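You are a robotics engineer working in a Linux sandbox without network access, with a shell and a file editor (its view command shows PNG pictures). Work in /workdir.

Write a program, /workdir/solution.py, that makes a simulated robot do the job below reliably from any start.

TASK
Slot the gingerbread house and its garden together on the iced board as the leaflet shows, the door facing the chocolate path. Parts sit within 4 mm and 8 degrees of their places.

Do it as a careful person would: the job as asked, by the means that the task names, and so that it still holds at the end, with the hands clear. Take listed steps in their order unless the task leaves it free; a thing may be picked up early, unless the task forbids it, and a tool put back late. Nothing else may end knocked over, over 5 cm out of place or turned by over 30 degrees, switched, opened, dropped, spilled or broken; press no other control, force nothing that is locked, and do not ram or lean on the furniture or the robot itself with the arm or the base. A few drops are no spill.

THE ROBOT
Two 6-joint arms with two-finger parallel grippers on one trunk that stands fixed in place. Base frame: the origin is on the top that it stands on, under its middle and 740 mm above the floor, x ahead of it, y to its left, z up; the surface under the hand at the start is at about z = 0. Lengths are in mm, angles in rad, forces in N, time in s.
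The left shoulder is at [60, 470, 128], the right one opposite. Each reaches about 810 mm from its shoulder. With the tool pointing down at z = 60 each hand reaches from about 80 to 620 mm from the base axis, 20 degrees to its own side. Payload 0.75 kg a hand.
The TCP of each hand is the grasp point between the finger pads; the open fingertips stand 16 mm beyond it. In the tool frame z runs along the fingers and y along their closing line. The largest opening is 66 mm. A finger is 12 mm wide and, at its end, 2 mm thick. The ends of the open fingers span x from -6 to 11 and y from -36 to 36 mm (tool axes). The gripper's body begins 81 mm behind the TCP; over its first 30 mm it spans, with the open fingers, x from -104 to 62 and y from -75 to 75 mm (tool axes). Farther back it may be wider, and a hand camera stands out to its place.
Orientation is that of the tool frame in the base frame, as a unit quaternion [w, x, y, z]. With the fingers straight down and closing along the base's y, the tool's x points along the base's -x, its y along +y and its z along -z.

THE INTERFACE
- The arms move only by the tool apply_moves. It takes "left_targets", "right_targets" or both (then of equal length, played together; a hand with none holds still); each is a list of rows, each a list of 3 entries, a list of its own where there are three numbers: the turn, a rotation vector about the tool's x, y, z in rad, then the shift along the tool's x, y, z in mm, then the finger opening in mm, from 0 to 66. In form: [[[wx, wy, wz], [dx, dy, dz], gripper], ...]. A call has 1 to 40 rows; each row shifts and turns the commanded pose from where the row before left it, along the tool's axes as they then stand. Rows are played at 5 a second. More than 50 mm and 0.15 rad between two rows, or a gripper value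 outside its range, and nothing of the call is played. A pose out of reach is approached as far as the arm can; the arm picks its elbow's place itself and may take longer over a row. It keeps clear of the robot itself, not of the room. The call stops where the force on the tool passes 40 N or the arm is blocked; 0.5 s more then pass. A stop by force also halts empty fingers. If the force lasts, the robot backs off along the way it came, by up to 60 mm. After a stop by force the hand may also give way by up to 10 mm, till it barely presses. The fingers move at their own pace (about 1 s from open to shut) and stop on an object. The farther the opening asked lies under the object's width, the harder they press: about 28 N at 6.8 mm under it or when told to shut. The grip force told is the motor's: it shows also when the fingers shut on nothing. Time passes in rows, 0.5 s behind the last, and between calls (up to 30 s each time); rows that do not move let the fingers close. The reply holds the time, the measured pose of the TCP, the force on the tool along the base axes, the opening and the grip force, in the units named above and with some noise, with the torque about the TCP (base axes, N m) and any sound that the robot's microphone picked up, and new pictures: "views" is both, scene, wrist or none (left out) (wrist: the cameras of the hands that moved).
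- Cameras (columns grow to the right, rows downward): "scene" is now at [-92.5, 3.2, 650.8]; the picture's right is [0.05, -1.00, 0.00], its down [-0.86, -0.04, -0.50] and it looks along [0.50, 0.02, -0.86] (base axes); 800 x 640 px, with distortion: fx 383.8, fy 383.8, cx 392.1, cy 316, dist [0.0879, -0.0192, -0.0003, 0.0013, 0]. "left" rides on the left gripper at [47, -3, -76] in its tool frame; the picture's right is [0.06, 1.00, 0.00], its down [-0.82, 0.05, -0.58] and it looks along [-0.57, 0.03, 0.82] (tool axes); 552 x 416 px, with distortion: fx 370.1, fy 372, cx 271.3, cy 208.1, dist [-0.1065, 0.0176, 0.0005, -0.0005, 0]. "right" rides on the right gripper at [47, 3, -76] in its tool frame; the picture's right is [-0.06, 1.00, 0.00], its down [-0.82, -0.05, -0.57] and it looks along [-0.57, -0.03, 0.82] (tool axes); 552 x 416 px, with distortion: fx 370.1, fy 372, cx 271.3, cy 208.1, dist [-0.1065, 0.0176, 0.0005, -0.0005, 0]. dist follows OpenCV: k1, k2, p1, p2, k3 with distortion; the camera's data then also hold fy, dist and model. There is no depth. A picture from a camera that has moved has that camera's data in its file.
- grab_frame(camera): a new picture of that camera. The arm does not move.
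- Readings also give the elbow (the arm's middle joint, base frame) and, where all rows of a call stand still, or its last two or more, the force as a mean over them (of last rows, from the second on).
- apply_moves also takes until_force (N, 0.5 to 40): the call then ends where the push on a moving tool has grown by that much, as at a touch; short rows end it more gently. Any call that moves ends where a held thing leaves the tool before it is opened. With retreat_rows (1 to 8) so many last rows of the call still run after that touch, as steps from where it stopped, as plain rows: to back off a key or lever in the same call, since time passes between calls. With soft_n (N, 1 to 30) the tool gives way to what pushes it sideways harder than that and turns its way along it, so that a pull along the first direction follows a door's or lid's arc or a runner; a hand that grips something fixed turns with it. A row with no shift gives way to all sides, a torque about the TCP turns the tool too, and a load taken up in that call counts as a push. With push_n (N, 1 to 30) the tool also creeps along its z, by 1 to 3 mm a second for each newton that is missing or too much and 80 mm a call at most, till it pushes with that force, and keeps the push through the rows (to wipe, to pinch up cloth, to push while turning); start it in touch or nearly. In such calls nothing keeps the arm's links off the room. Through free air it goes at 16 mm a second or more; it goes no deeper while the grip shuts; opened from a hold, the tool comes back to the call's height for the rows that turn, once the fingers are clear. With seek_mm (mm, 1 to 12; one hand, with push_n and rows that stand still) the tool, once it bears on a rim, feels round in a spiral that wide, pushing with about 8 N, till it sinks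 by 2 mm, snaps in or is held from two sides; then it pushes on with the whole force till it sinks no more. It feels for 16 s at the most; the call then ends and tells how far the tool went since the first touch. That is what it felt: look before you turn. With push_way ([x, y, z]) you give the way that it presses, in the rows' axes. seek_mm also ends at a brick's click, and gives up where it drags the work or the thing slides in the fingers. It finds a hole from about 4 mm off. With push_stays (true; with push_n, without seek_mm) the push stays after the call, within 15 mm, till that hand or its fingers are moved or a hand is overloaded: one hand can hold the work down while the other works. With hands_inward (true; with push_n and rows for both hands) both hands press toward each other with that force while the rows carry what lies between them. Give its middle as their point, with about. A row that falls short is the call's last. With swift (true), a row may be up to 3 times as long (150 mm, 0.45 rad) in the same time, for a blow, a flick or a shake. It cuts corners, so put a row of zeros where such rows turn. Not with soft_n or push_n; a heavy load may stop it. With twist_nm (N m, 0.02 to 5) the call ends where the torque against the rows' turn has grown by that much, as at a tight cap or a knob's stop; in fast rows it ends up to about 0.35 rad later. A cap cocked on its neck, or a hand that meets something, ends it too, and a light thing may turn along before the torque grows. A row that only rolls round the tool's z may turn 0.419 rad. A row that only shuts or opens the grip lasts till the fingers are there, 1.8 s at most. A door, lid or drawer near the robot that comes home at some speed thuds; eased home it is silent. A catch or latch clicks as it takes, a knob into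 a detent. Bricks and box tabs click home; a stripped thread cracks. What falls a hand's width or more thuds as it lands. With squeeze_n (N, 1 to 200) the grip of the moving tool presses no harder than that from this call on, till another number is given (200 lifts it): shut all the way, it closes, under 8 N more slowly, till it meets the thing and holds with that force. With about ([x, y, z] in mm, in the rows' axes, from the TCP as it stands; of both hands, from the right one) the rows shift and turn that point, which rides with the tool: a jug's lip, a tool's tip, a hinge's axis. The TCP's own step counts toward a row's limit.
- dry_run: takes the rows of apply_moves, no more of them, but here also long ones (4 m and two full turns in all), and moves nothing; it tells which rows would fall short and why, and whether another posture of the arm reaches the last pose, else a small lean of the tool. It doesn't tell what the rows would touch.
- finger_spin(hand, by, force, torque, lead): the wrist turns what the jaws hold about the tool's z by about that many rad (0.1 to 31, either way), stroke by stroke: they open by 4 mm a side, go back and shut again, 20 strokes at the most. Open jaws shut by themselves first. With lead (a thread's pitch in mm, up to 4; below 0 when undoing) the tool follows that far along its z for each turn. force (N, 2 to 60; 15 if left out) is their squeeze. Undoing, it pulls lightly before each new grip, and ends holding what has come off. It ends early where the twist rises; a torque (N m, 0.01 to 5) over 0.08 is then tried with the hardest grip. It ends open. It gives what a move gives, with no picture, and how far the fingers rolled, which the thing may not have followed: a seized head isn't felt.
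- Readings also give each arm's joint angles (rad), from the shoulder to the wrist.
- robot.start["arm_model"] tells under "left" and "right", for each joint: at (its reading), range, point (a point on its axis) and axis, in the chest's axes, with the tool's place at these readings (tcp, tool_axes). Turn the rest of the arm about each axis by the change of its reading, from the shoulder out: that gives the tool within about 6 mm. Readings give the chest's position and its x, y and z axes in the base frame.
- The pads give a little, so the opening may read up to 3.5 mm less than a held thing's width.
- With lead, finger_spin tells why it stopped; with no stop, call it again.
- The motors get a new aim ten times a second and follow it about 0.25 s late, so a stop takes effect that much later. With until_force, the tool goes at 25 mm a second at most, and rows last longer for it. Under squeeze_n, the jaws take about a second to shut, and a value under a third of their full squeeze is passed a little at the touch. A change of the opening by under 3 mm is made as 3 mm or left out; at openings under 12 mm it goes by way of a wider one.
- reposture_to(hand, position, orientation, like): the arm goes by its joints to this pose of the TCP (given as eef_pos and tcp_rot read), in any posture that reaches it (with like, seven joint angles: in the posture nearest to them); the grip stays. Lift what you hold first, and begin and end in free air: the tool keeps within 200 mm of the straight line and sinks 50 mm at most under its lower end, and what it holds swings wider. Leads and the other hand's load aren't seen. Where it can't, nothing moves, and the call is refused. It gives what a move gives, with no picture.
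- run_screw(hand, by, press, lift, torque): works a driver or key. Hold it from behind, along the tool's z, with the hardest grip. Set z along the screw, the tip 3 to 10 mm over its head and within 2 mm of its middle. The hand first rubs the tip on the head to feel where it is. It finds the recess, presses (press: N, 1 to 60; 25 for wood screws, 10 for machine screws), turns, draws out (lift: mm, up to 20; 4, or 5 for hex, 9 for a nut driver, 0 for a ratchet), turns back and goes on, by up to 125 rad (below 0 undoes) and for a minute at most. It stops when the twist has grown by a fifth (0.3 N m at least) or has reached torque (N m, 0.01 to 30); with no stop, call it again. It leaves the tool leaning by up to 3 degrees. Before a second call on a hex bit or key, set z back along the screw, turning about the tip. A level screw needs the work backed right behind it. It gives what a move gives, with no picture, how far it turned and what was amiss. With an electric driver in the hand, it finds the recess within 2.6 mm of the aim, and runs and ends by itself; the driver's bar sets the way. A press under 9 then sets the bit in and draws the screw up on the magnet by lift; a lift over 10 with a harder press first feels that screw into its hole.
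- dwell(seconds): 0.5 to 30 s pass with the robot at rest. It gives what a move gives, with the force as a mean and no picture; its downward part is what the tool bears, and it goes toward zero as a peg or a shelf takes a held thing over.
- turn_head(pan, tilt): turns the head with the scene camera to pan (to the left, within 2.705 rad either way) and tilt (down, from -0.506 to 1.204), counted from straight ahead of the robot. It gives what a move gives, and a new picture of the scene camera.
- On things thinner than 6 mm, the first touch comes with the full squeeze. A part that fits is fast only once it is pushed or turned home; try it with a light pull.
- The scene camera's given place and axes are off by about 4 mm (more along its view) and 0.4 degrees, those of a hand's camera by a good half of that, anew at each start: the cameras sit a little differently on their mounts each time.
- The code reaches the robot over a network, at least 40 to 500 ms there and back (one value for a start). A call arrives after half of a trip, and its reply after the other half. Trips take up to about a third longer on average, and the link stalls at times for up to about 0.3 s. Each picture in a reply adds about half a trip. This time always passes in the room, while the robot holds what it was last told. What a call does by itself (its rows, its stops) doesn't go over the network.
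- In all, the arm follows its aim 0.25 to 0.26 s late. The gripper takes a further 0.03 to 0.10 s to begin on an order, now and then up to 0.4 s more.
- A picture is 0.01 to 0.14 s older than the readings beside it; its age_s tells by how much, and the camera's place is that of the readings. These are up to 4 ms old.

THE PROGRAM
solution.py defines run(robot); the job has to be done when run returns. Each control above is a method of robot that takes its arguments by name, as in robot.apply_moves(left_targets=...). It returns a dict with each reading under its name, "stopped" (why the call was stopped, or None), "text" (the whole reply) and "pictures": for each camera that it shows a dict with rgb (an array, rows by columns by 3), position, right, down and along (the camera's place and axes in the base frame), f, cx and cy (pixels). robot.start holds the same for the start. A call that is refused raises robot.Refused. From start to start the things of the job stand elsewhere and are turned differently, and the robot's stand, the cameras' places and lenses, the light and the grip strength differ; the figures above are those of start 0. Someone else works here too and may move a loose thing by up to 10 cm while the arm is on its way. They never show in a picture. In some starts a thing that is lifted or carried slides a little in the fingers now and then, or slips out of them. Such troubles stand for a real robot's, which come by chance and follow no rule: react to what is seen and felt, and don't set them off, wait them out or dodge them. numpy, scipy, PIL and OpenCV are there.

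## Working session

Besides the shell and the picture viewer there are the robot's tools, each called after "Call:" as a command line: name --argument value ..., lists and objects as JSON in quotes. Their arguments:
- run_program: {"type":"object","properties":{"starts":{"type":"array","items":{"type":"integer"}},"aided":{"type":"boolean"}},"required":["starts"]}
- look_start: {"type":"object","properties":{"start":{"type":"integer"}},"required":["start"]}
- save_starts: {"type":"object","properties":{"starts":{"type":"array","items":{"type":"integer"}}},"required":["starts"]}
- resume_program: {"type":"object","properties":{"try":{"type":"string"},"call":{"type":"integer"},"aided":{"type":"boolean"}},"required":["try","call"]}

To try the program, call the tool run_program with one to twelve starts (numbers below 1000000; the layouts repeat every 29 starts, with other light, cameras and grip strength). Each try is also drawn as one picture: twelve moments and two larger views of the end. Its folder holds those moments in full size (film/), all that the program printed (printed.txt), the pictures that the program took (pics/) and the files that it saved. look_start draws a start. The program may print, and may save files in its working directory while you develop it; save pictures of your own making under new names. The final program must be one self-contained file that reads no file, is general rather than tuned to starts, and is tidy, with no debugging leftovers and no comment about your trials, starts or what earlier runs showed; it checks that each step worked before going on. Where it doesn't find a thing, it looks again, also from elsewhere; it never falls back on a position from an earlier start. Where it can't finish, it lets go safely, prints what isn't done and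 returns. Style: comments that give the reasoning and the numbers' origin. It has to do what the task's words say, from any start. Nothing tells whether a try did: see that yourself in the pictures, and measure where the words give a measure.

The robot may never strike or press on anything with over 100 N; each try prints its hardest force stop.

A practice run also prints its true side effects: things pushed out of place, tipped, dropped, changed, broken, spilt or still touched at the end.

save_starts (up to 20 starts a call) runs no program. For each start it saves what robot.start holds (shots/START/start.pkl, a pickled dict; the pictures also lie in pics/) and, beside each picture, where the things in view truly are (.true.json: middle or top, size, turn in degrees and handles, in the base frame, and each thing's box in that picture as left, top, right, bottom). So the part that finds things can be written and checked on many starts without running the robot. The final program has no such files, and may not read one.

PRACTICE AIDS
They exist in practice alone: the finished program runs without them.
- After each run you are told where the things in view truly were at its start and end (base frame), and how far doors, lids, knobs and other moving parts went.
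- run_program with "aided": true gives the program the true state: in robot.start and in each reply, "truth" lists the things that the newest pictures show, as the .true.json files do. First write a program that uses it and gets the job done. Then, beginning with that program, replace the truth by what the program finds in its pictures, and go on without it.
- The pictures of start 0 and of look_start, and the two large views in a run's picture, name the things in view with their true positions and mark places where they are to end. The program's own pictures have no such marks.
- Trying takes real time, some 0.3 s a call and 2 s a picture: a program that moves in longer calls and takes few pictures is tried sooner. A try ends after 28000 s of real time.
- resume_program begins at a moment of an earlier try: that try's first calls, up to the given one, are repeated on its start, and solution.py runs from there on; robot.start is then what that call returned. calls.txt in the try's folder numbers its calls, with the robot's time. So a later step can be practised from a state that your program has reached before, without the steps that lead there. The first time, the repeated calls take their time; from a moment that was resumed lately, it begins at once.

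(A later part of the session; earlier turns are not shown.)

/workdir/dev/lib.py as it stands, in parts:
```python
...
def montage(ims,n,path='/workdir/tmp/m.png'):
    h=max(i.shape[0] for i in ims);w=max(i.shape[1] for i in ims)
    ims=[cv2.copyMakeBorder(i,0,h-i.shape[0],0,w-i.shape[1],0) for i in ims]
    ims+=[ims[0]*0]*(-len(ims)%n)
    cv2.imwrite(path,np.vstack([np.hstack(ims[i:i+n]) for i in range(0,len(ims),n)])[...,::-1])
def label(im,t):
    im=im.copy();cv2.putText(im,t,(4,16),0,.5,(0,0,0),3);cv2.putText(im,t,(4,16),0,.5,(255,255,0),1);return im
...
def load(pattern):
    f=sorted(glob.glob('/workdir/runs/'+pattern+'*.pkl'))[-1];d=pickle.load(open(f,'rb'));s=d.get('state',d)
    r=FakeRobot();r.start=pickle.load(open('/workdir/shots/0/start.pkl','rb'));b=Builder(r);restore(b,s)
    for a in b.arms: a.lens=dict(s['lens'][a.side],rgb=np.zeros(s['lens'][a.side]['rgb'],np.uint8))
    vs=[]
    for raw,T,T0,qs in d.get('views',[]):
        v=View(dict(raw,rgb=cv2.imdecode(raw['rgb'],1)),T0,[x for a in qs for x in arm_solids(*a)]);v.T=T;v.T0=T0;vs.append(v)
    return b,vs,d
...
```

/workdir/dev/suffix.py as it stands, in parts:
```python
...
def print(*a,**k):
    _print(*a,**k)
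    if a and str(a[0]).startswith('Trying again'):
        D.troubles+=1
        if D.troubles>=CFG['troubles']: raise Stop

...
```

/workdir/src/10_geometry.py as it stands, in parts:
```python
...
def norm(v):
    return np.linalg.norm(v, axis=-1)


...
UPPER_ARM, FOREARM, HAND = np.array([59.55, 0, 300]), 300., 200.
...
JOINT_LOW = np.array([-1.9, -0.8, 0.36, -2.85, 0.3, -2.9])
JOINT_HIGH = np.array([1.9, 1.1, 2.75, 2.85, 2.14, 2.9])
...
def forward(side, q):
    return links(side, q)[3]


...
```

```bash
cd /workdir && for s in 73 66; do grep -v '^$' runs/073_start$s/printed.txt | sed -n '/INSPECT/,$p' | grep -v "pin " | cut -c1-190 | head -9; done; cat runs/073*/printed.txt | grep "GRASP.*w8" | awk '{print $10,$12}' | awk '{split($2,a,"/"); k=$1; s[k]=s[k]" "a[2]} END{for(k in s) print k":"s[k]}' | sort -n
```

```text
1808 2711 3016s  INSPECT
1815 2730 3024s   measured 0.92/70 0.90/19 board 0.99/109 0.98/61 off goal [-1.3 -0.4 -1.4] [ 0.3  0.3 -0.4] miss 2.0 0.6 cams 1.8 0.9
1820 2748 3033s   measured 0.90/70 0.82/34 board 0.99/59 0.96/75 off goal [-0.1 -0.6 -0.9] [-0.2  0.  -0.2] miss 1.1 0.3 cams 0.6 1.9
1820 2748 3033s   measured 0.83/90 0.89/50 board 0.98/61 0.97/75 off goal [-1.2  0.7 -0.4] [-0.7 -0.7  1. ] miss 1.4 1.0 cams 0.8 1.8
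1825 2767 3042s   measured 0.87/110 0.91/118 board 0.93/44 0.95/34 off goal [-0.7  1.3 -1. ] [ 0.4 -0.4  0.4] miss 1.7 0.6 cams 0.9 1.4
1825 2767 3043s   measured 0.50/113 0.67/284 0.76/253 board 0.97/75 0.93/44 0.95/34 off goal [0.7 0.5 0.5] [-0.1  0.  -0.6] miss 1.5 0.1 cams 1.8 1.0 1.4
1825 2767 3044s   measured 0.77/415 0.58/39 0.77/172 board 0.97/58 0.92/44 0.96/34 off goal [ 0.9 -0.1  0.3] [ 0.1 -0.2 -0.7] miss 0.8 0.2 cams 0.9 1.1 1.8
1825 2767 3045s   measured 0.78/101 0.91/98 0.87/55 board 0.96/78 0.89/44 0.88/34 off goal [0.1 2.1 0.1] [1.  0.1 0.9] miss 2.4 1.4 cams 2.5 1.4 2.0
Trying again: the board is not where it was.
1593 2287 2876s  INSPECT
1597 2300 2882s   measured 0.91/56 0.93/33 board 0.95/55 0.86/26 off goal [-0.6 -0.1 -0.5] [ 0.4  0.1 -0.1] miss 0.8 0.5 cams 1.2 1.0
1601 2318 2892s   measured 0.91/74 0.84/35 board 0.94/63 0.91/38 off goal [-0.3 -0.2 -0.7] [-0.1  0.7 -0.1] miss 0.8 0.7 cams 0.8 1.0
1601 2318 2892s   measured 0.88/87 0.87/87 board 0.90/25 0.94/37 off goal [-1.   0.4 -0.4] [-0.8 -0.1  0.5] miss 1.0 0.9 cams 1.0 0.9
1605 2335 2902s   measured 0.76/80 0.95/26 board 0.99/56 0.93/37 off goal [ 0.5 -0.1 -0.9] [0.3 0.5 0.2] miss 1.0 0.6 cams 0.8 0.6
1605 2335 2903s   measured 0.65/98 0.63/70 0.84/32 board 0.93/37 0.99/57 0.93/37 off goal [-1.6 -0.4  0.6] [ 0.1 -0.1 -0.8] miss 1.8 0.2 cams 1.0 1.0 1.0
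1605 2335 2904s   measured 0.68/40 0.79/320 0.38/36 board 0.93/37 0.98/58 0.91/38 off goal [-0.5  0.2  0.5] [-0.4 -0.1 -1. ] miss 1.0 0.5 cams 1.2 0.9 0.8
1605 2335 2905s   measured 0.77/101 0.22/102 0.85/115 board 0.95/55 0.18/38 0.98/56 off goal [-0.7 -0.1 -0. ] [ 0.7 -0.2  0.6] miss 1.9 0.7 cams 1.3 121.3 1.0
Trying again: the board is not where it was.
9.1: 14 15
9.2: 14 12 15 15 17 15 12 11 17 15 12 15 14 15 16 14 16 15 15 12 14 12 13 10 11 11
9.3: 12 14 11 12 12 12 11
9.4: 12 12 13 13 13 10 10 11 12 12
9.5: 11 9 14 14 14 11 11 11 11 12 14
9.6: 10 12 10 11 10 14 14 15 14 13 10 12 12 11 8 10 10 10 11 8 9
9.7: 11 13 14 12 12 10 10 10 10 11 10 12 14
9.8: 12 9 9 13 13
9.9: 12 11 11 11 10 10 9 10 9 9 10
10.0: 11 10 12 8
10.1: 10
```

```bash
cd /workdir && grep -h "shut " runs/058*/printed.txt | awk '{print $7,$9}' | awk -F'[/ ]' '$1>12' | sort -n | tr '\n' ';'; echo; cat runs/073*/printed.txt | grep "GRASP.*w[23]" | awk '{print $6,$10,$12}' | sort | tr '\n' ';'; echo; grep -v '^$' runs/073_start85/printed.txt | awk '$1>=640 && $1<=800' | grep -v "fitting\|overview\|measured"| cut -c1-170 | head -30
```

```text
13.1/0 0.0/17;21.5/0 18.9/7;21.6/0 18.7/6;21.6/0 18.7/6;21.6/0 18.8/6;21.8/0 18.9/6;21.8/0 18.9/7;21.8/0 18.9/7;22.0/0 18.7/7;22.4/0 18.8/6;22.4/0 18.8/6;29.6/0 26.7/7;29.9/0 26.6/7;29.9/0 26.7/6;31.6/0 28.0/6;32.0/0 28.1/7;32.0/0 28.4/5;32.2/0 28.5/5;39.6/0 36.3/5;39.8/0 36.4/5;65.9/0 0.0/0;
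w20.0 21.1 18.8/6;w20.0 21.1 18.8/7;w20.0 21.2 0.0/26;w20.0 21.2 18.6/7;w20.0 21.2 18.7/7;w20.0 21.2 18.8/7;w20.0 21.2 18.9/7;w20.0 21.3 18.7/7;w20.0 21.4 18.7/6;w20.0 21.4 18.8/6;w20.0 21.4 18.8/7;w20.0 21.4 18.8/7;w20.0 21.4 18.8/7;w20.0 21.4 18.9/7;w20.0 21.4 19.1/6;w20.0 21.5 18.8/6;w20.0 21.6 0.0/25;w20.0 21.6 18.7/6;w20.0 21.6 18.7/7;w20.0 21.6 18.8/6;w20.0 21.6 18.9/6;w20.0 21.6 18.9/6;w20.0 21.6 18.9/7;w20.0 21.8 18.8/6;w20.0 21.8 18.8/7;w20.0 22.0 18.8/6;w20.0 22.2 18.8/6;w20.0 22.2 18.8/6;w20.0 22.5 18.8/6;w20.0 22.5 18.9/6;w20.0 22.6 18.8/7;w28.0 29.2 26.7/6;w28.0 29.8 26.5/6;w28.0 29.8 26.5/7;w28.0 29.8 26.8/6;w28.0 29.8 26.8/7;w28.0 29.9 26.8/6;w28.6 29.8 29.2/7;w30.0 30.4 28.1/6;w30.0 30.8 28.1/6;w30.0 31.1 28.1/7;w30.0 31.2 28.3/5;w30.0 31.3 27.9/7;w30.0 31.3 27.9/7;w30.0 31.3 28.2/7;w30.0 31.4 28.1/6;w30.0 31.4 28.1/6;w30.0 31.4 28.1/7;w30.0 31.5 28.0/5;w30.0 31.5 28.2/5;w30.0 31.6 27.9/7;w38.0 39.6 36.0/6;w38.0 39.6 36.0/7;w38.0 39.8 36.3/4;w38.0 39.8 36.3/5;w38.0 39.9 36.3/5;
 645 1077 1999s    pin roof panel True  moved [1.8 3.7 1.7] [-0.1 -0.4  0.6] 
 646 1079 2001s  route roof panel right 2.2 [50.  0. 20.] w20 z[-0.  -0.3 -1. ] b30  1s
 646 1079 2001s  TAKE right roof panel [50.  0. 20.] w20 z[-0.  -0.3 -1. ] b30
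 648 1088 2005s   pin roof panel True 0.70/255 moved [0.2 0.7 1. ] [ 0.2  0.3 -0.2] 
 711 1161 2033s   GRASP right w20.0 in 49: from 21.4 to 18.8/7
 718 1166 2036s  INSERT right roof panel [ -0.8  35.  142.4]
 720 1170 2038s  RECOVER
 721 1172 2039s   LOSE roof panel
 724 1175 2040s   open right from 0.0/13 to 27.1/0
 734 1191 2047s   identify at [ 280.1 -330.9   15. ]
 741 1210 2059s    find roof panel 0.52 [ 281.6 -331.2   32.6]  4s
 743 1216 2066s    find roof panel 0.62 [ 281.6 -331.2   32.6]  4s
 743 1216 2067s  route roof panel right 2.2 [50.  0. 20.] w20 z[-0.  -0.3 -1. ] b30  1s
 743 1216 2067s  TAKE right roof panel [50.  0. 20.] w20 z[-0.  -0.3 -1. ] b30
 748 1233 2073s   pin roof panel True 0.69/244 moved [ 0.1 -0.2  0. ] [ 0.6  0.2 -0.1] 
 786 1275 2089s   GRASP right w20.0 in 25: from 21.4 to 18.8/7
 793 1280 2092s  INSERT right roof panel [ -0.8  35.  142.4]
 799 1302 2109s    pin roof panel True  moved [ 1.8 -3.6 -7.7] [ 3.9  2.2 -5.1] 
```

```bash
cd /workdir && grep -v '^$' runs/073_start65/printed.txt | awk '$1>=535 && $1<=800' | grep -v "fitting\|overview\|  pin "| cut -c17-185 | head -36
```

```text
  measured 0.25/213 0.59/386 0.77/375 board 0.00/0 0.81/53 0.96/52 off goal [17.1 -0.1 25.7] [-1.  -0.6  1.2] miss 31.1 1.7 cams 1.0 1.3 0.8
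  measured 0.23/234 0.72/474 board 0.00/0 0.96/63 off goal [-2.  -3.4 -0. ] [-1.4  1.2  0.1] miss 4.4 2.0 cams 1.1 0.3
  open right from 18.7/7 to 36.7/0
  measured 0.65/315 0.74/529 board 1.00/6 0.96/65 off goal [-0.7  1.9  0.3] [ 0.1  0.  -0.8] miss 1.1 0.1 cams 1.9 0.6
 route roof panel right 1.9 [50.  0. 17.] w20 z[ 0.  0. -1.] b30  1s
 TAKE right roof panel [50.  0. 17.] w20 z[ 0.  0. -1.] b30
  GRASP right w20.0 in 25: from 21.2 to 18.7/7
 INSERT right roof panel [ -0.8  35.  142.4]
  measured 0.58/188 0.71/424 0.73/425 board 0.00/1 0.94/71 0.92/72 off goal [-21.   -6.8  23. ] [-1.1  0.6  1.1] miss 32.1 1.4 cams 6.9 0.7 1.5
  slide right 29 in 8, short 8.8, aside 1.0 f [-0.6, 17.1, 3.1]
  measured 0.10/172 0.72/416 board 0.99/10 0.96/79 off goal [-7.6  0.6  8.7] [-0.4  0.5 -0.5] miss 11.2 1.5 cams 0.5 0.6
  slide right 11 in 7, short 10.2, aside 1.3 f [0.3, 14.4, 1.8]
  measured 0.09/179 0.72/416 board 0.98/9 0.96/79 off goal [-8.5  1.2  7.8] [-0.8 -0.3 -0.7] miss 10.7 2.0 cams 0.8 0.6
  measured 0.22/180 0.70/424 0.75/430 board 0.81/17 0.97/72 0.95/77 off goal [-18.8   0.9  20. ] [ 0.1  1.3 -1.7] miss 27.1 3.2 cams 1.2 0.5 0.6
  slide right 28 in 9, short 10.2, aside 0.6 f [0.6, 17.0, 1.9]
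  measured 0.10/174 0.72/414 board 0.99/11 0.96/80 off goal [-7.4  0.2  9.2] [-0.7  0.6  0. ] miss 11.4 1.5 cams 0.7 0.5
  slide right 12 in 4, short 9.2, aside 2.4 f [-6.4, -8.0, 4.4]
  measured 0.16/167 0.71/422 board 0.99/11 0.94/77 off goal [-10.   1.   7.] [-0.2  0.8 -0.6] miss 11.2 1.9 cams 0.6 0.5
  measured 0.22/183 0.69/431 0.76/435 board 0.99/18 0.97/68 0.93/76 off goal [-18.3  -0.7  19.7] [ 0.5  2.7 -1.8] miss 26.8 4.1 cams 0.9 0.5 0.6
  slide right 26 in 9, short 10.3, aside 1.0 f [-0.1, 13.8, 2.0]
  measured 0.11/177 0.72/412 board 0.99/11 0.97/77 off goal [-8.1  2.2  8.7] [-0.4  0.3  0. ] miss 11.3 1.3 cams 0.3 0.6
  slide right 12 in 9, short 8.9, aside 2.5 f [-1.1, 15.3, 3.2]
  measured 0.17/165 0.70/422 board 0.98/11 0.95/78 off goal [-9.7  1.8  7.4] [ 0.   0.2 -0.5] miss 11.3 1.5 cams 0.4 0.4
  measured 0.18/179 0.69/423 0.75/376 board 0.99/15 0.93/70 0.94/32 off goal [-19.    3.5  21.3] [ 0.4  0.8 -1. ] miss 27.9 2.2 cams 0.4 1.0 1.3
 RECOVER
  in hand False [ 0.  -0.2  0.5] [0.1 0.1 0. ]
  LAY DOWN right
   slide right 119 in 30, short 1.9, aside 0.8 f [1.3, -0.4, 23.7]
   LOSE roof panel
   open right from 19.4/8 to 66.1/0
  identify at [ 118.1 -211.2   15. ]
   find roof panel 0.75 [ 112.2 -214.4   12.5]  2s
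 route roof panel right 1.9 [50.  0. 17.] w20 z[ 0.  0. -1.] b30  1s
 TAKE right roof panel [50.  0. 17.] w20 z[ 0.  0. -1.] b30
```

```bash
cd /workdir && ls runs/073_start65/dbg | grep "roof.*jpg" | tr '\n' ' '; cat dev/mm.py | head -12; ./py dev/mm.py 073_start65 $(ls runs/073_start65/dbg | grep "pin_roof.*jpg" | sed -n '7p;8p' | cut -c1-4)
```

```text
0041_002_find_roof_panel.jpg 0043_003_find_roof_panel.jpg 0047_004_find_roof_panel.jpg 0065_009_find_roof_panel.jpg 0436_027_pin_roof_panel.jpg 0470_028_pin_roof_panel.jpg 0490_029_pin_roof_panel.jpg 0493_030_pin_roof_panel.jpg 0507_031_pin_roof_panel.jpg 0529_032_pin_roof_panel.jpg 0532_033_pin_roof_panel.jpg 0546_034_pin_roof_panel.jpg 0564_035_pin_roof_panel.jpg 0577_036_pin_roof_panel.jpg 0580_037_pin_roof_panel.jpg 0633_038_pin_roof_panel.jpg 0648_039_pin_roof_panel.jpg 0658_040_pin_roof_panel.jpg 0671_041_pin_roof_panel.jpg 0686_042_pin_roof_panel.jpg 0693_043_pin_roof_panel.jpg 0705_044_pin_roof_panel.jpg 0720_045_pin_roof_panel.jpg 0732_046_pin_roof_panel.jpg 0744_047_pin_roof_panel.jpg 0797_048_find_roof_panel.jpg 0802_049_pin_roof_panel.jpg 0833_050_pin_roof_panel.jpg 0853_051_pin_roof_panel.jpg 0856_052_pin_roof_panel.jpg 0869_053_pin_roof_panel.jpg 0887_054_pin_roof_panel.jpg 0893_055_pin_roof_panel.jpg 0904_056_pin_roof_panel.jpg 0921_057_pin_roof_panel.jpg 0932_058_pin_roof_panel.jpg 0945_059_pin_roof_panel.jpg 0998_060_find_roof_panel.jpg 1003_061_pin_roof_panel.jpg from lib import *
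ims=[cv2.imread(f)[...,::-1] for k in sys.argv[2:] for f in sorted(glob.glob('runs/%s*/dbg/%s*.jpg'%(sys.argv[1],k)))]
w=max(i.shape[1] for i in ims);montage(ims,max(1,1700//w))
```

```bash
cd /workdir && ./py dev/mm.py 073_start65 0633 0648; grep -v '^$' runs/073_start65/printed.txt | awk '$1>=430 && $1<=535' | grep "measured" | cut -c17-185
```

```text
  measured 0.94/42 0.94/150 board 0.99/108 0.99/190 off goal [-0.2  0.5 -1. ] [ 0.6 -0.  -0.4] miss 1.2 0.7 cams 0.5 0.3
  measured 0.54/229 0.57/384 0.77/375 board 0.00/3 0.78/46 0.90/23 off goal [20.3 -5.2 17. ] [-1.4  0.2  0.7] miss 26.5 1.4 cams 4.4 1.5 1.1
  measured 0.24/218 0.72/471 board 0.00/0 0.94/58 off goal [-2.9 -3.3 -1.3] [-0.8 -0.1  0.2] miss 5.3 1.0 cams 2.1 0.6
  measured 0.23/222 0.72/471 board 0.00/0 0.96/56 off goal [-2.9 -3.5 -1.2] [-0.7  0.2 -0.2] miss 5.6 0.8 cams 1.3 0.3
  measured 0.24/208 0.57/379 0.75/380 board 0.00/0 0.79/53 0.96/54 off goal [18.1 -0.9 26. ] [-0.6 -0.1  0.2] miss 31.7 0.6 cams 0.6 1.4 0.7
  measured 0.21/220 0.71/472 board 0.00/0 0.95/63 off goal [-2.8 -2.8 -0.7] [-1.4 -0.6  0.6] miss 4.5 1.9 cams 2.2 0.3
  measured 0.24/227 0.72/471 board 0.00/0 0.97/55 off goal [-2.8 -3.3 -0.2] [-1.4 -0.5  0.4] miss 5.0 1.8 cams 1.2 0.4
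```

View /workdir/tmp/m.png

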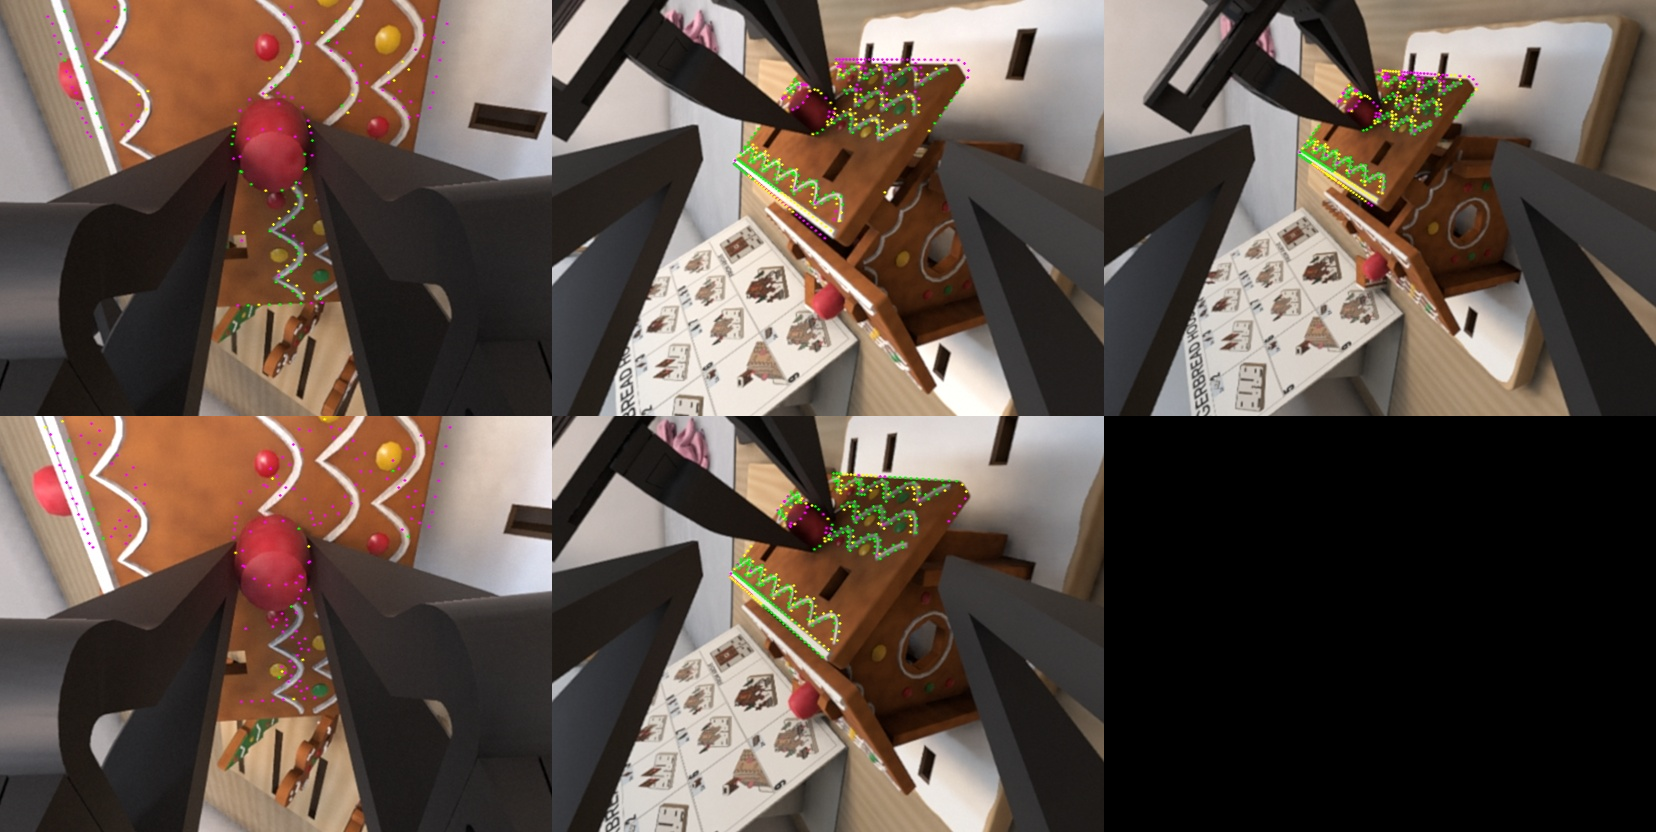

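```bash
cd /workdir && grep -h calib runs/073*/printed.txt | awk 'NR%2==0' | sed 's/array//g; s/  */ /g' | cut -d' ' -f6- | cut -c1-200; grep -v '^$' runs/073_start60/printed.txt | grep -B7 -m2 "missed" | cut -c17-185; grep -v '^$' runs/073_start59/printed.txt | grep -B5 -m1 "out of reach" | cut -c1-150
```

```text
(([ 1.1, -1.1, 2. , -10.8, 12.3, -21.8]), ([ 2.2, 0.7, -2.2, 2.3, 0.5, -0.3])) (([ 9.2, 1.4, -0.6, -33.9, 23. , -32.6]), ([-1.8, 1. , -3.3, -0.6, 0.7, 0.6])) res [1.3 2.5 3.9 1. 0.8 0.7] [338.7 40. ]
(([ 2.4, 1.7, 4.6, 13.9, -14.1, -18.3]), ([-2.5, 2.2, 5.7, 1.7, 1.8, 1.6])) (([ 12.7, 2.3, 3.6, -19.8, -49.2, 20.6]), ([-1.5, -0.3, 1.3, 0.4, 0.2, 0.7])) res [3.4 4.6 5. 4.1 2.5 1.7] [329.2 39.5]
(([-12.2, -0.9, -3.4, 10.6, -23.7, -37. ]), ([ 4.1, -1. , 3.4, 1. , 3.2, 1.1])) (([ -7. , -1.1, 0.7, -1. , 5.1, -23.7]), ([ 1.1, -1.2, -0.2, 0.3, 1.2, 0.4])) res [3.1 2.7 3.6 2.8 2.4 1.8] [349.7 29.6]
(([ 11.9, -3.7, 5.7, -41.6, -4.9, -4.3]), ([-0.3, 0.2, 0.4, 1.5, 0.9, 0.7])) (([ 30.4, 2.8, -3.9, -86.8, 0.7, -95.2]), ([ 0.2, 1.3, -0.2, -0.2, 1.5, 0.4])) res [5. 1.9 2.6 1.1 3.1 0.7] [314.4 -6.8]
(([ 6.7, -2.4, -0.5, -32.1, -46.8, 4.5]), ([-2.3, -2.9, 3.2, -3.1, -1.3, -0.4])) (([ -5.5, 7.3, -3.4, -1.7, -30.3, -92. ]), ([ 0.6, 1.5, 1.7, -3.9, 4.3, 2. ])) res [2.7 2.8 3.6 1.4 2.2 0.7] [284.8 34.
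(([ 6.1, 2.2, -3.1, 14.6, 28. , -15.1]), ([ 2.5, -2.2, -2.2, -2. , 1.2, 0.2])) (([ 16. , 7.9, -5.9, -19.9, -23.3, -99.1]), ([-2.1, 0.7, -4.7, -3. , -0. , -0.2])) res [3. 2.7 4.3 2.5 2.1 1.4] [329.5 44
(([ 4.3, -1.2, -1.3, 18.8, 11. , -33.5]), ([ 1. , -2.4, -2.2, -0.7, -0.7, -1.1])) (([ 15.8, 2.1, 4.4, -10.1, -50.6, -23.1]), ([-0.6, -2. , 3.8, -1.9, 1.9, 1.2])) res [3.3 3.2 4.1 0.9 1.7 0.5] [322.9 4
(([-21.8, 4.9, -7.3, 50.2, -7.4, -12. ]), ([ 0.1, -0.1, -2.2, -0.8, 9.3, 4.8])) (([-35.5, 1.7, 1.6, 70.9, 20.9, -47.1]), ([-0.5, -0.8, 0.5, -1.4, 1.8, 0.9])) res [3.4 1.9 2.6 0.9 2.4 0.5] [314.9 57.2]
(([-24.5, 2.6, 1. , 62.1, -5.7, -15.8]), ([-0.7, -0.1, 5.4, 0.3, -0.9, -0.7])) (([ 20.5, 3.4, -2.5, -57.6, 1.7, 21.4]), ([ 1.2, -1.9, -1.3, 1.5, 1. , 0.7])) res [3.2 3.3 2.8 3. 1.3 1. ] [288. 28.9]
(([ 24.7, 1.3, -0.6, -33.4, 24.6, 33.3]), ([ 0.5, 1.5, 1.9, 0.8, -0.3, 0. ])) (([ 42.2, 3. , -5.5, -80.3, -46.2, -52.6]), ([-1.2, -3.3, -1.3, -1.4, 0.8, 0.4])) res [1.4 2.8 3.1 1.8 1.2 0.9] [311.5 44.
(([ 21. , 2.5, -1.6, -33.6, 5.9, -39.4]), ([ 1.6, 1.4, 2.6, -1.8, 0.8, -0.2])) (([ 20. , 3.4, -6.2, -38.3, -29.1, 20.4]), ([ 1.4, -2.8, 1.8, -4.2, 0.1, -0. ])) res [3.4 3.7 3.9 1.4 2. 0.8] [221.6 34.1
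(([ 27.2, 0.6, -3.7, -38.7, 3.4, 29. ]), ([ 1.4, 2.9, 0.3, -0.7, -0.2, -0.2])) (([ 10.7, -2.6, 2.2, 5.6, -59.5, -54.9]), ([-0.6, 0.4, 3.9, -4.8, 2. , 1.1])) res [3.6 4.1 4.5 3.9 1.6 1.2] [297.4 41. ]
  find lollipop 0.63 [ 490.7 -201.7    6. ]  12s
  find lollipop 0.65 [ 490.2 -202.3    4.8]  17s
 overview
 route lollipop right 12.1 [ 0.  6. 33.] w6 z[-0.  -0.9 -0.5] b24 ('via', True, array([68.4, 48.3,  3.2])) 138s
 TAKE right lollipop [ 0.  6. 33.] w6 z[-0.  -0.9 -0.5] b24
  pin lollipop True 0.91/82 moved [-2.3 -1.9 -0.6] [-2.3  1.2 -0.3] 
  slide right 59 in 10, short 8.1, aside 0.9 f [1.3, -2.5, 5.5]
e fingers missed the lollipop.

  fitting rack True [371.3 390.3] -86.7 0.75/967
  fitting tray True [ 370.2 -195.8] -89.5 0.67/1746
  overview lol 0.34/59
 route lollipop right 12.3 [ 0.  6. 33.] w6 z[-0.  -0.9 -0.5] b24 ('via', True, array([68.4, 48.3,  3.2])) 34s
 TAKE right lollipop [ 0.  6. 33.] w6 z[-0.  -0.9 -0.5] b24
  pin lollipop True 0.91/80 moved [ 0.1  0.5 -0.1] [-0.1  0.2  0.1] 
  slide right 67 in 18, short 4.2, aside 1.2 f [0.5, -4.4, 7.1]
e fingers missed the lollipop.
 379  752 1852s    pin wall True  moved [-0.4 -0.8  0.1] [ 0.2 -0.2 -0.2] 
 379  752 1852s   measured 0.91/61 0.94/152 board 0.96/58 0.99/149 off goal [ 0.  -0.1 -0.6] [0.4 0.1 0.1] miss 0.7 0.4 cams 2.1 0.5
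 380  753 1853s  overview
 380  753 1854s  route window gable left 1.3 [ 0.  0. 98.] w8 z[ 0.4 -0.  -0.9] b36  1s
 380  753 1854s  TAKE left window gable [ 0.  0. 98.] w8 z[ 0.4 -0.  -0.9] b36
 383  767 1860s    !! left None ['left hand out of reach, approached as far as the arm can: row 4 (row 4: joint 3 at its end (1 is at the shoulder); s
```

```bash
cd /workdir && sed -n 60,90p dev/lib.py | cut -c1-220; grep -n "JOINT_LOW" src/10_geometry.py; grep -v '^$' runs/073_start60/printed.txt | grep "lollipop\|slide\|GRASP" | grep -v "find\|measured" | awk '$1>1100 || $1=="Trying"' | cut -c1-5,17-150 | head -40
```

```text
        c=clearance(side,qs,op,solids_of(room.things(part)))
        res.append((min(c.min(),100*joint_room(qs).min()),g,qs,op,c))
    for _,g,qs,op,c in sorted(res,key=lambda r:-r[0])[:top]:
        k=c.argmin();d={t.name:clearance(side,qs[k,None],op[k],t.solids())[0] for t in room.things(part)};d['room']=clearance(side,qs[k,None],op[k],[])[0]-.001
        print('     ',side,desc(g),'gaps',c.round(1),min(d,key=d.get),'room',joint_room(qs).round(2),qs[joint_room(qs).argmin()].round(1))

class FakeRobot: Refused=Exception
_sfx=open('/workdir/dev/suffix.py').read()
exec(_sfx[_sfx.index('def state(b)'):_sfx.index('def keep(')])
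def load(pattern):
    f=sorted(glob.glob('/workdir/runs/'+pattern+'*.pkl'))[-1];d=pickle.load(open(f,'rb'));s=d.get('state',d)
    r=FakeRobot();r.start=pickle.load(open('/workdir/shots/0/start.pkl','rb'));b=Builder(r);restore(b,s)
    for a in b.arms: a.lens=dict(s['lens'][a.side],rgb=np.zeros(s['lens'][a.side]['rgb'],np.uint8))
    vs=[]
    for raw,T,T0,qs in d.get('views',[]):
        v=View(dict(raw,rgb=cv2.imdecode(raw['rgb'],1)),T0,[x for a in qs for x in arm_solids(*a)]);v.T=T;v.T0=T0;vs.append(v)
    return b,vs,d
def dT(A,B,p):
    d=drift(A@inverse(B),p);return '%s %s'%(d[:3],d[3:]/DEG)
104:JOINT_LOW = np.array([-1.9, -0.8, 0.36, -2.85, 0.3, -2.9])
143:    return np.minimum(q - JOINT_LOW, JOINT_HIGH - q).min(-1)
Tryine fingers missed the lollipop.
Tryine fingers missed the lollipop.
Tryine fingers missed the lollipop.
Tryine fingers missed the lollipop.
1116   GRASP right w8.0 in 17: from 9.6 to 7.6/11
1199   GRASP left w8.0 in 9: from 9.6 to 7.0/10
1274   GRASP left w8.0 in 13: from 9.3 to 7.7/12
1311   slide left 42 in 9, short 4.7, aside 1.1 f [2.1, -5.8, 4.0]
1314  route lollipop right 11.4 [ 1.  5. 33.] w6 z[-0.2 -0.9 -0.3] b24 ('via', False, array([253.6,  74.2,  14. ])) 24s
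1314  route lollipop right 10.0 [ 0.  5. 33.] w6 z[-0.  -1.  -0.3] b18 ('via', False, array([254.8,   2.2,  14. ])) 21s
1314  TAKE right lollipop [ 0.  5. 33.] w6 z[-0.  -1.  -0.3] b18
1319   pin lollipop True 0.93/78 moved [-0.2  0.  -0.3] [-0.4  0.  -0. ] 
1334   slide right 50 in 14, short 5.1, aside 1.5 f [15.4, 6.9, 4.0]
Tryine fingers missed the lollipop.
1347  route lollipop right 11.4 [ 1.  5. 33.] w6 z[-0.2 -0.9 -0.3] b24 ('via', False, array([254.3,  74.5,  14. ])) 28s
1347  route lollipop right 10.2 [ 0.  5. 33.] w6 z[-0.  -1.  -0.3] b18 ('via', False, array([255.7,   2.5,  14. ])) 20s
1347  TAKE right lollipop [ 0.  5. 33.] w6 z[-0.  -1.  -0.3] b18
1349   pin lollipop True 0.93/77 moved [ 0.2  0.1 -0.3] [-0.1 -0.   0. ] 
1366   slide right 48 in 16, short 2.7, aside 1.5 f [5.9, -0.3, 12.5]
1375   GRASP right w6.5 in 9: from 8.2 to 5.8/8
1382  INSERT right lollipop [ 36. -75.  14.]
1391    pin lollipop True  moved [-0.7  1.4  0.4] [-1.5  0.2  0.1] 
1407    pin lollipop True  moved [ 0.7  1.6 -0.3] [ 0.2 -0.8  3.6] 
1422    pin lollipop True  moved [-1.6 -0.9 -0.5] [-1.2  1.  -1.5] 
1423  route lollipop right 11.8 [ 0.  5. 33.] w6 z[-0.  -1.   0.3] b18 ('via', True, array([  93.4, -108.2,    3.3])) 15s
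1423  route lollipop left 2.0 [ 0.  0. 58.] w30 z[ 0.   0.4 -0.9] b30  1s
1423  TAKE left lollipop [ 0.  0. 58.] w30 z[ 0.   0.4 -0.9] b30
1429   pin lollipop True 0.85/15 moved [-1.3 -2.5  0. ] [-2.9  3.9 -0.9] 
1457   GRASP left w30.0 in 17: from 31.1 to 28.1/7
1465  INSERT left lollipop [-36. -75.  14.]
1475    pin lollipop True  moved [2.2 0.6 0.9] [ 1.2 -5.3 -1.5] 
1488    pin lollipop True  moved [ 1.1  0.9 -0.2] [-0.2  0.2  1. ] 
1501    pin lollipop True  moved [-0.9 -1.1 -0. ] [ 1.  -1.4  1. ] 
1502  route lollipop right 11.9 [ 1.  5. 33.] w6 z[-0.2 -0.9 -0.3] b24 ('via', False, array([255.7,   2.5,  14. ])) 16s
1502  TAKE right lollipop [ 1.  5. 33.] w6 z[-0.2 -0.9 -0.3] b24
1509   pin lollipop True 0.92/58 moved [-1.  -0.8 -0.5] [-0.3 -0.  -1.2] 
1529   GRASP right w6.5 in 5: from 8.1 to 6.0/8
1536  INSERT right lollipop [ 36. -75.  14.]
1545    pin lollipop True  moved [0.4 1.6 2.8] [-0.2 -3.4 -3. ] 
1562    pin lollipop True  moved [ 0.   0.6 -0.4] [ 0.9  1.  -1.5] 
```

```bash
cd /workdir && for s in 65 67 69; do echo == $s; grep -v '^$' runs/073_start$s/printed.txt | awk '$1<130 || $1=="Trying"' | grep "route\|slide\|GRASP\|SHOVE\|shoved\|TAKE\|pin " | cut -c1-5,17-140 | head -9; done; echo == 80;  grep -v '^$' runs/073_start80/printed.txt | grep "lollipop\|shove\|slide" | grep -v "find\|measured\|Trying" | cut -c1-5,17-140 | head -12; cat > tmp/v.py <<'E'
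from lib import *
ims=[]
for s,k in((65,'0125'),(67,'0114'),(69,'0112'),(80,'1222')):
    fs=sorted(glob.glob('runs/073_start%d/dbg/0*find_lol*.jpg'%s));
    P=[pickle.load(open(f[:-3]+'pkl','rb'))['near'] for f in fs]
    t={65:(268,-135),67:(324,-131),69:(284,-133),80:(433,-230)}[s]
    f=[f for f,p in zip(fs,P) if norm(p[:2]-t)<45][-1]
    ims.append(label(cv2.imread(f)[:,:1104,::-1],str(s)))
montage([cv2.resize(i,None,fx=.75,fy=.75,interpolation=cv2.INTER_AREA) for i in ims],2)
E
./py tmp/v.py
```

```text
== 65
  66  route lollipop None inf   43s
  66  SHOVE [ 268.  -137.7   11.3]
 110  shoved True [ 364.7 -229.6]
 120  route lollipop None inf   2s
 120  SHOVE [ 267.4 -139.6   10. ]
 120  shoved False [ 363.4 -231.3]
 123  route lollipop None inf   4s
 123  SHOVE [ 267.4 -139.6   10. ]
 123  shoved False [ 363.6 -231.4]
== 67
  61  route lollipop None inf   10s
  61  SHOVE [ 326.5 -129.7    3.4]
  85   slide right 34 in 8, short 17.7, aside 1.9 f [-5.0, -6.0, 3.8]
  97  shoved True [ 368.1 -206.7]
 107  route lollipop None inf   4s
 107  SHOVE [ 326.2 -128.6    4.4]
 107  shoved False [ 370.  -201.1]
 110  route lollipop None inf   4s
 110  SHOVE [ 326.2 -128.6    4.4]
== 69
  58  route lollipop None inf   17s
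  58  SHOVE [ 288.6 -131.3    6.2]
  83   slide right 34 in 6, short 19.0, aside 2.7 f [0.0, 5.3, 10.2]
  95  shoved True [ 370.2 -204.5]
 107  route lollipop None inf   7s
 107  SHOVE [ 290.4 -131.8    4.7]
 107  shoved False [ 371.5 -197.2]
 110  route lollipop None inf   7s
 110  SHOVE [ 290.4 -131.8    4.7]
== 80
1077  route lollipop right 9.8 [16.  0. 60.] w9 z[-1.  0.  0.] b18 ('via', False, array([237.6,   6.8,  14. ])) 32s
1077  route lollipop None inf   2s
1077  TAKE right lollipop [16.  0. 60.] w9 z[-1.  0.  0.] b18
1082   pin lollipop True 0.88/11 moved [ 1.7 -0.9  0.3] [2.5 2.5 0.6] 
1103  INSERT right lollipop [ 36. -75.  14.]
1114    pin lollipop True  moved [-0.7 -0.3 -0.5] [ 1.3 -2.1 -0. ] 
1127    pin lollipop True  moved [ 0.3 -0.1 -0.9] [0.4 0.1 1.2] 
1139    pin lollipop True  moved [-0.1 -0.1 -1. ] [ 0.6 -0.4  0. ] 
1140  route lollipop left 2.0 [ 0.  0. 60.] w9 z[ 0.5 -0.  -0.9] b36  1s
1140  route lollipop None inf   1s
1140  TAKE left lollipop [ 0.  0. 60.] w9 z[ 0.5 -0.  -0.9] b36
1146   pin lollipop True 0.69/29 moved [0.2 1.8 0.4] [-2.  -1.1 -1.5] 
```

View /workdir/tmp/m.png

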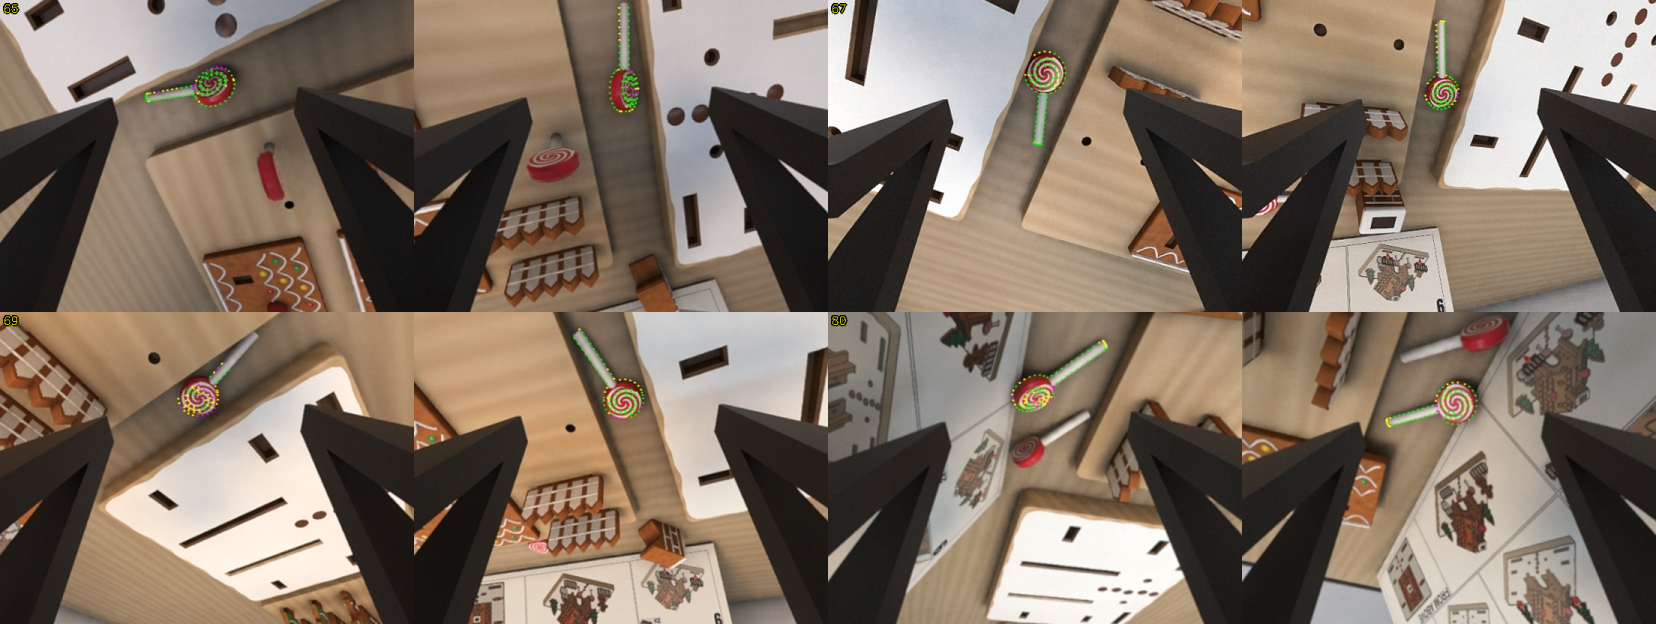

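```bash
cd /workdir && cat > tmp/g.py <<'E'
from lib import *
C=pickle.load(open('runs/073_start59/calls.pkl','rb'))
for c in C[376:388]:
    if c[1]=='left': print(c[0],c[3],c[5],forward('left',c[3])[:3,3])
print(JOINT_LOW,JOINT_HIGH,UPPER_ARM,FOREARM)
E
./py tmp/g.py; sed -n 378,386p runs/073_start59/calls.txt | tr '\n' ';'; sed -n '/^class Doubt/,/^def /p' src/30_vision.py | head -16; sed -n '/^def leaflet_shape/,/^def /p' src/20_shapes.py | head -14
```

```text
377 [-0.98  0.97  0.36 -0.04  1.84  2.2 ] [-0.98  0.97  0.33 -0.03  1.84  2.22] [370.09  -4.76 118.5 ]
378 [-0.98  0.99  0.3  -0.04  1.87  2.2 ] [-0.98  0.98  0.31 -0.04  1.85  2.22] [370.46  -5.01 124.21]
380 [-0.98  0.99  0.33 -0.04  1.86  2.2 ] [-0.98  0.95  0.35 -0.03  1.83  2.22] [370.43  -4.6  117.04]
382 [-0.67 -0.01  0.03  0.34  1.5   2.16] [-0.98  0.95  0.35 -0.03  1.83  2.22] [295.85 367.2  740.43]
383 [-0.63 -0.05  0.03  0.32  1.51  2.15] [-0.67 -0.22  0.4   0.37  1.31  2.12] [282.13 384.88 746.64]
384 [-0.62 -0.07  0.07  0.3   1.49  2.15] [-0.63 -0.05  0.03  0.33  1.49  2.17] [278.61 387.37 748.59]
385 [-0.59 -0.08  0.14  0.28  1.52  2.01] [-0.63 -0.05  0.02  0.33  1.49  2.17] [294.19 378.86 730.2 ]
386 [-0.59 -0.09  0.18  0.28  1.51  2.01] [-0.59 -0.08  0.14  0.29  1.51  2.03] [298.78 375.22 726.79]
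387 [-0.32 -0.34  1.71 -0.    1.76 -0.31] [-0.59 -0.09  0.14  0.29  1.51  2.03] [299.65 390.87 289.66]
388 [-0.32 -0.34  1.71 -0.    1.76 -0.31] [-0.32 -0.35  1.7   0.01  1.76 -0.3 ] [299.47 390.96 289.57]
[-1.9  -0.8   0.36 -2.85  0.3  -2.9 ] [1.9  1.1  2.75 2.85 2.14 2.9 ] [ 59.55   0.   300.  ] 300.0
378 750.7 s apply_moves;379 751.7 s apply_moves;380 753.3 s turn_head;381 758.2 s apply_moves;382 765.4 s apply_moves;383 766.9 s apply_moves;384 768.1 s reposture_to;385 769.4 s apply_moves;386 770.4 s reposture_to;class Doubt:
    """How far a thing or a camera may be from where it is thought to be: standard deviations of
    shifts (mm) along and turns (degrees) about the axes of frame."""

    def __init__(self, subject, frame, shifts, turns):
        self.subject, self.frame = subject, frame
        self.sigma = np.r_[np.broadcast_to(shifts, 3), np.broadcast_to(turns, 3) * DEG]

    def slopes(self, camera, thing, points, gain):
        """Strides by which these marks move for each of the six steps."""
        sense = -1 if self.subject is camera else self.subject in thing.carriers()
        R = self.frame[:3, :3]
        return sense * np.hstack([gain @ R, np.cross(points - self.frame[:3, 3], gain) @ R])


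def fit(views, things, others, doubts, begun=0.0):
def leaflet_shape():
    """An A3 tent card that leans back by 30 degrees, with its title and its plan view printed dark."""
    shape = Shape().block((-210, 0, 0), (210, 297, 257), side=[np.array([(0, 0), (297, 0), (148.5, 257)])])
    shape.frame = spin(X, -30)
    shape.paint(closed(rectangle(-210, 210, 0, 297)), WHITE, [-0.1])
    for patch in ((-197, 103, 274, 294), (81, 167, 11, 80), (101, 147, 35, 75)):
        shape.paint(closed(rectangle(*patch))[::-1], WHITE, [-0.1])
    return shape
```

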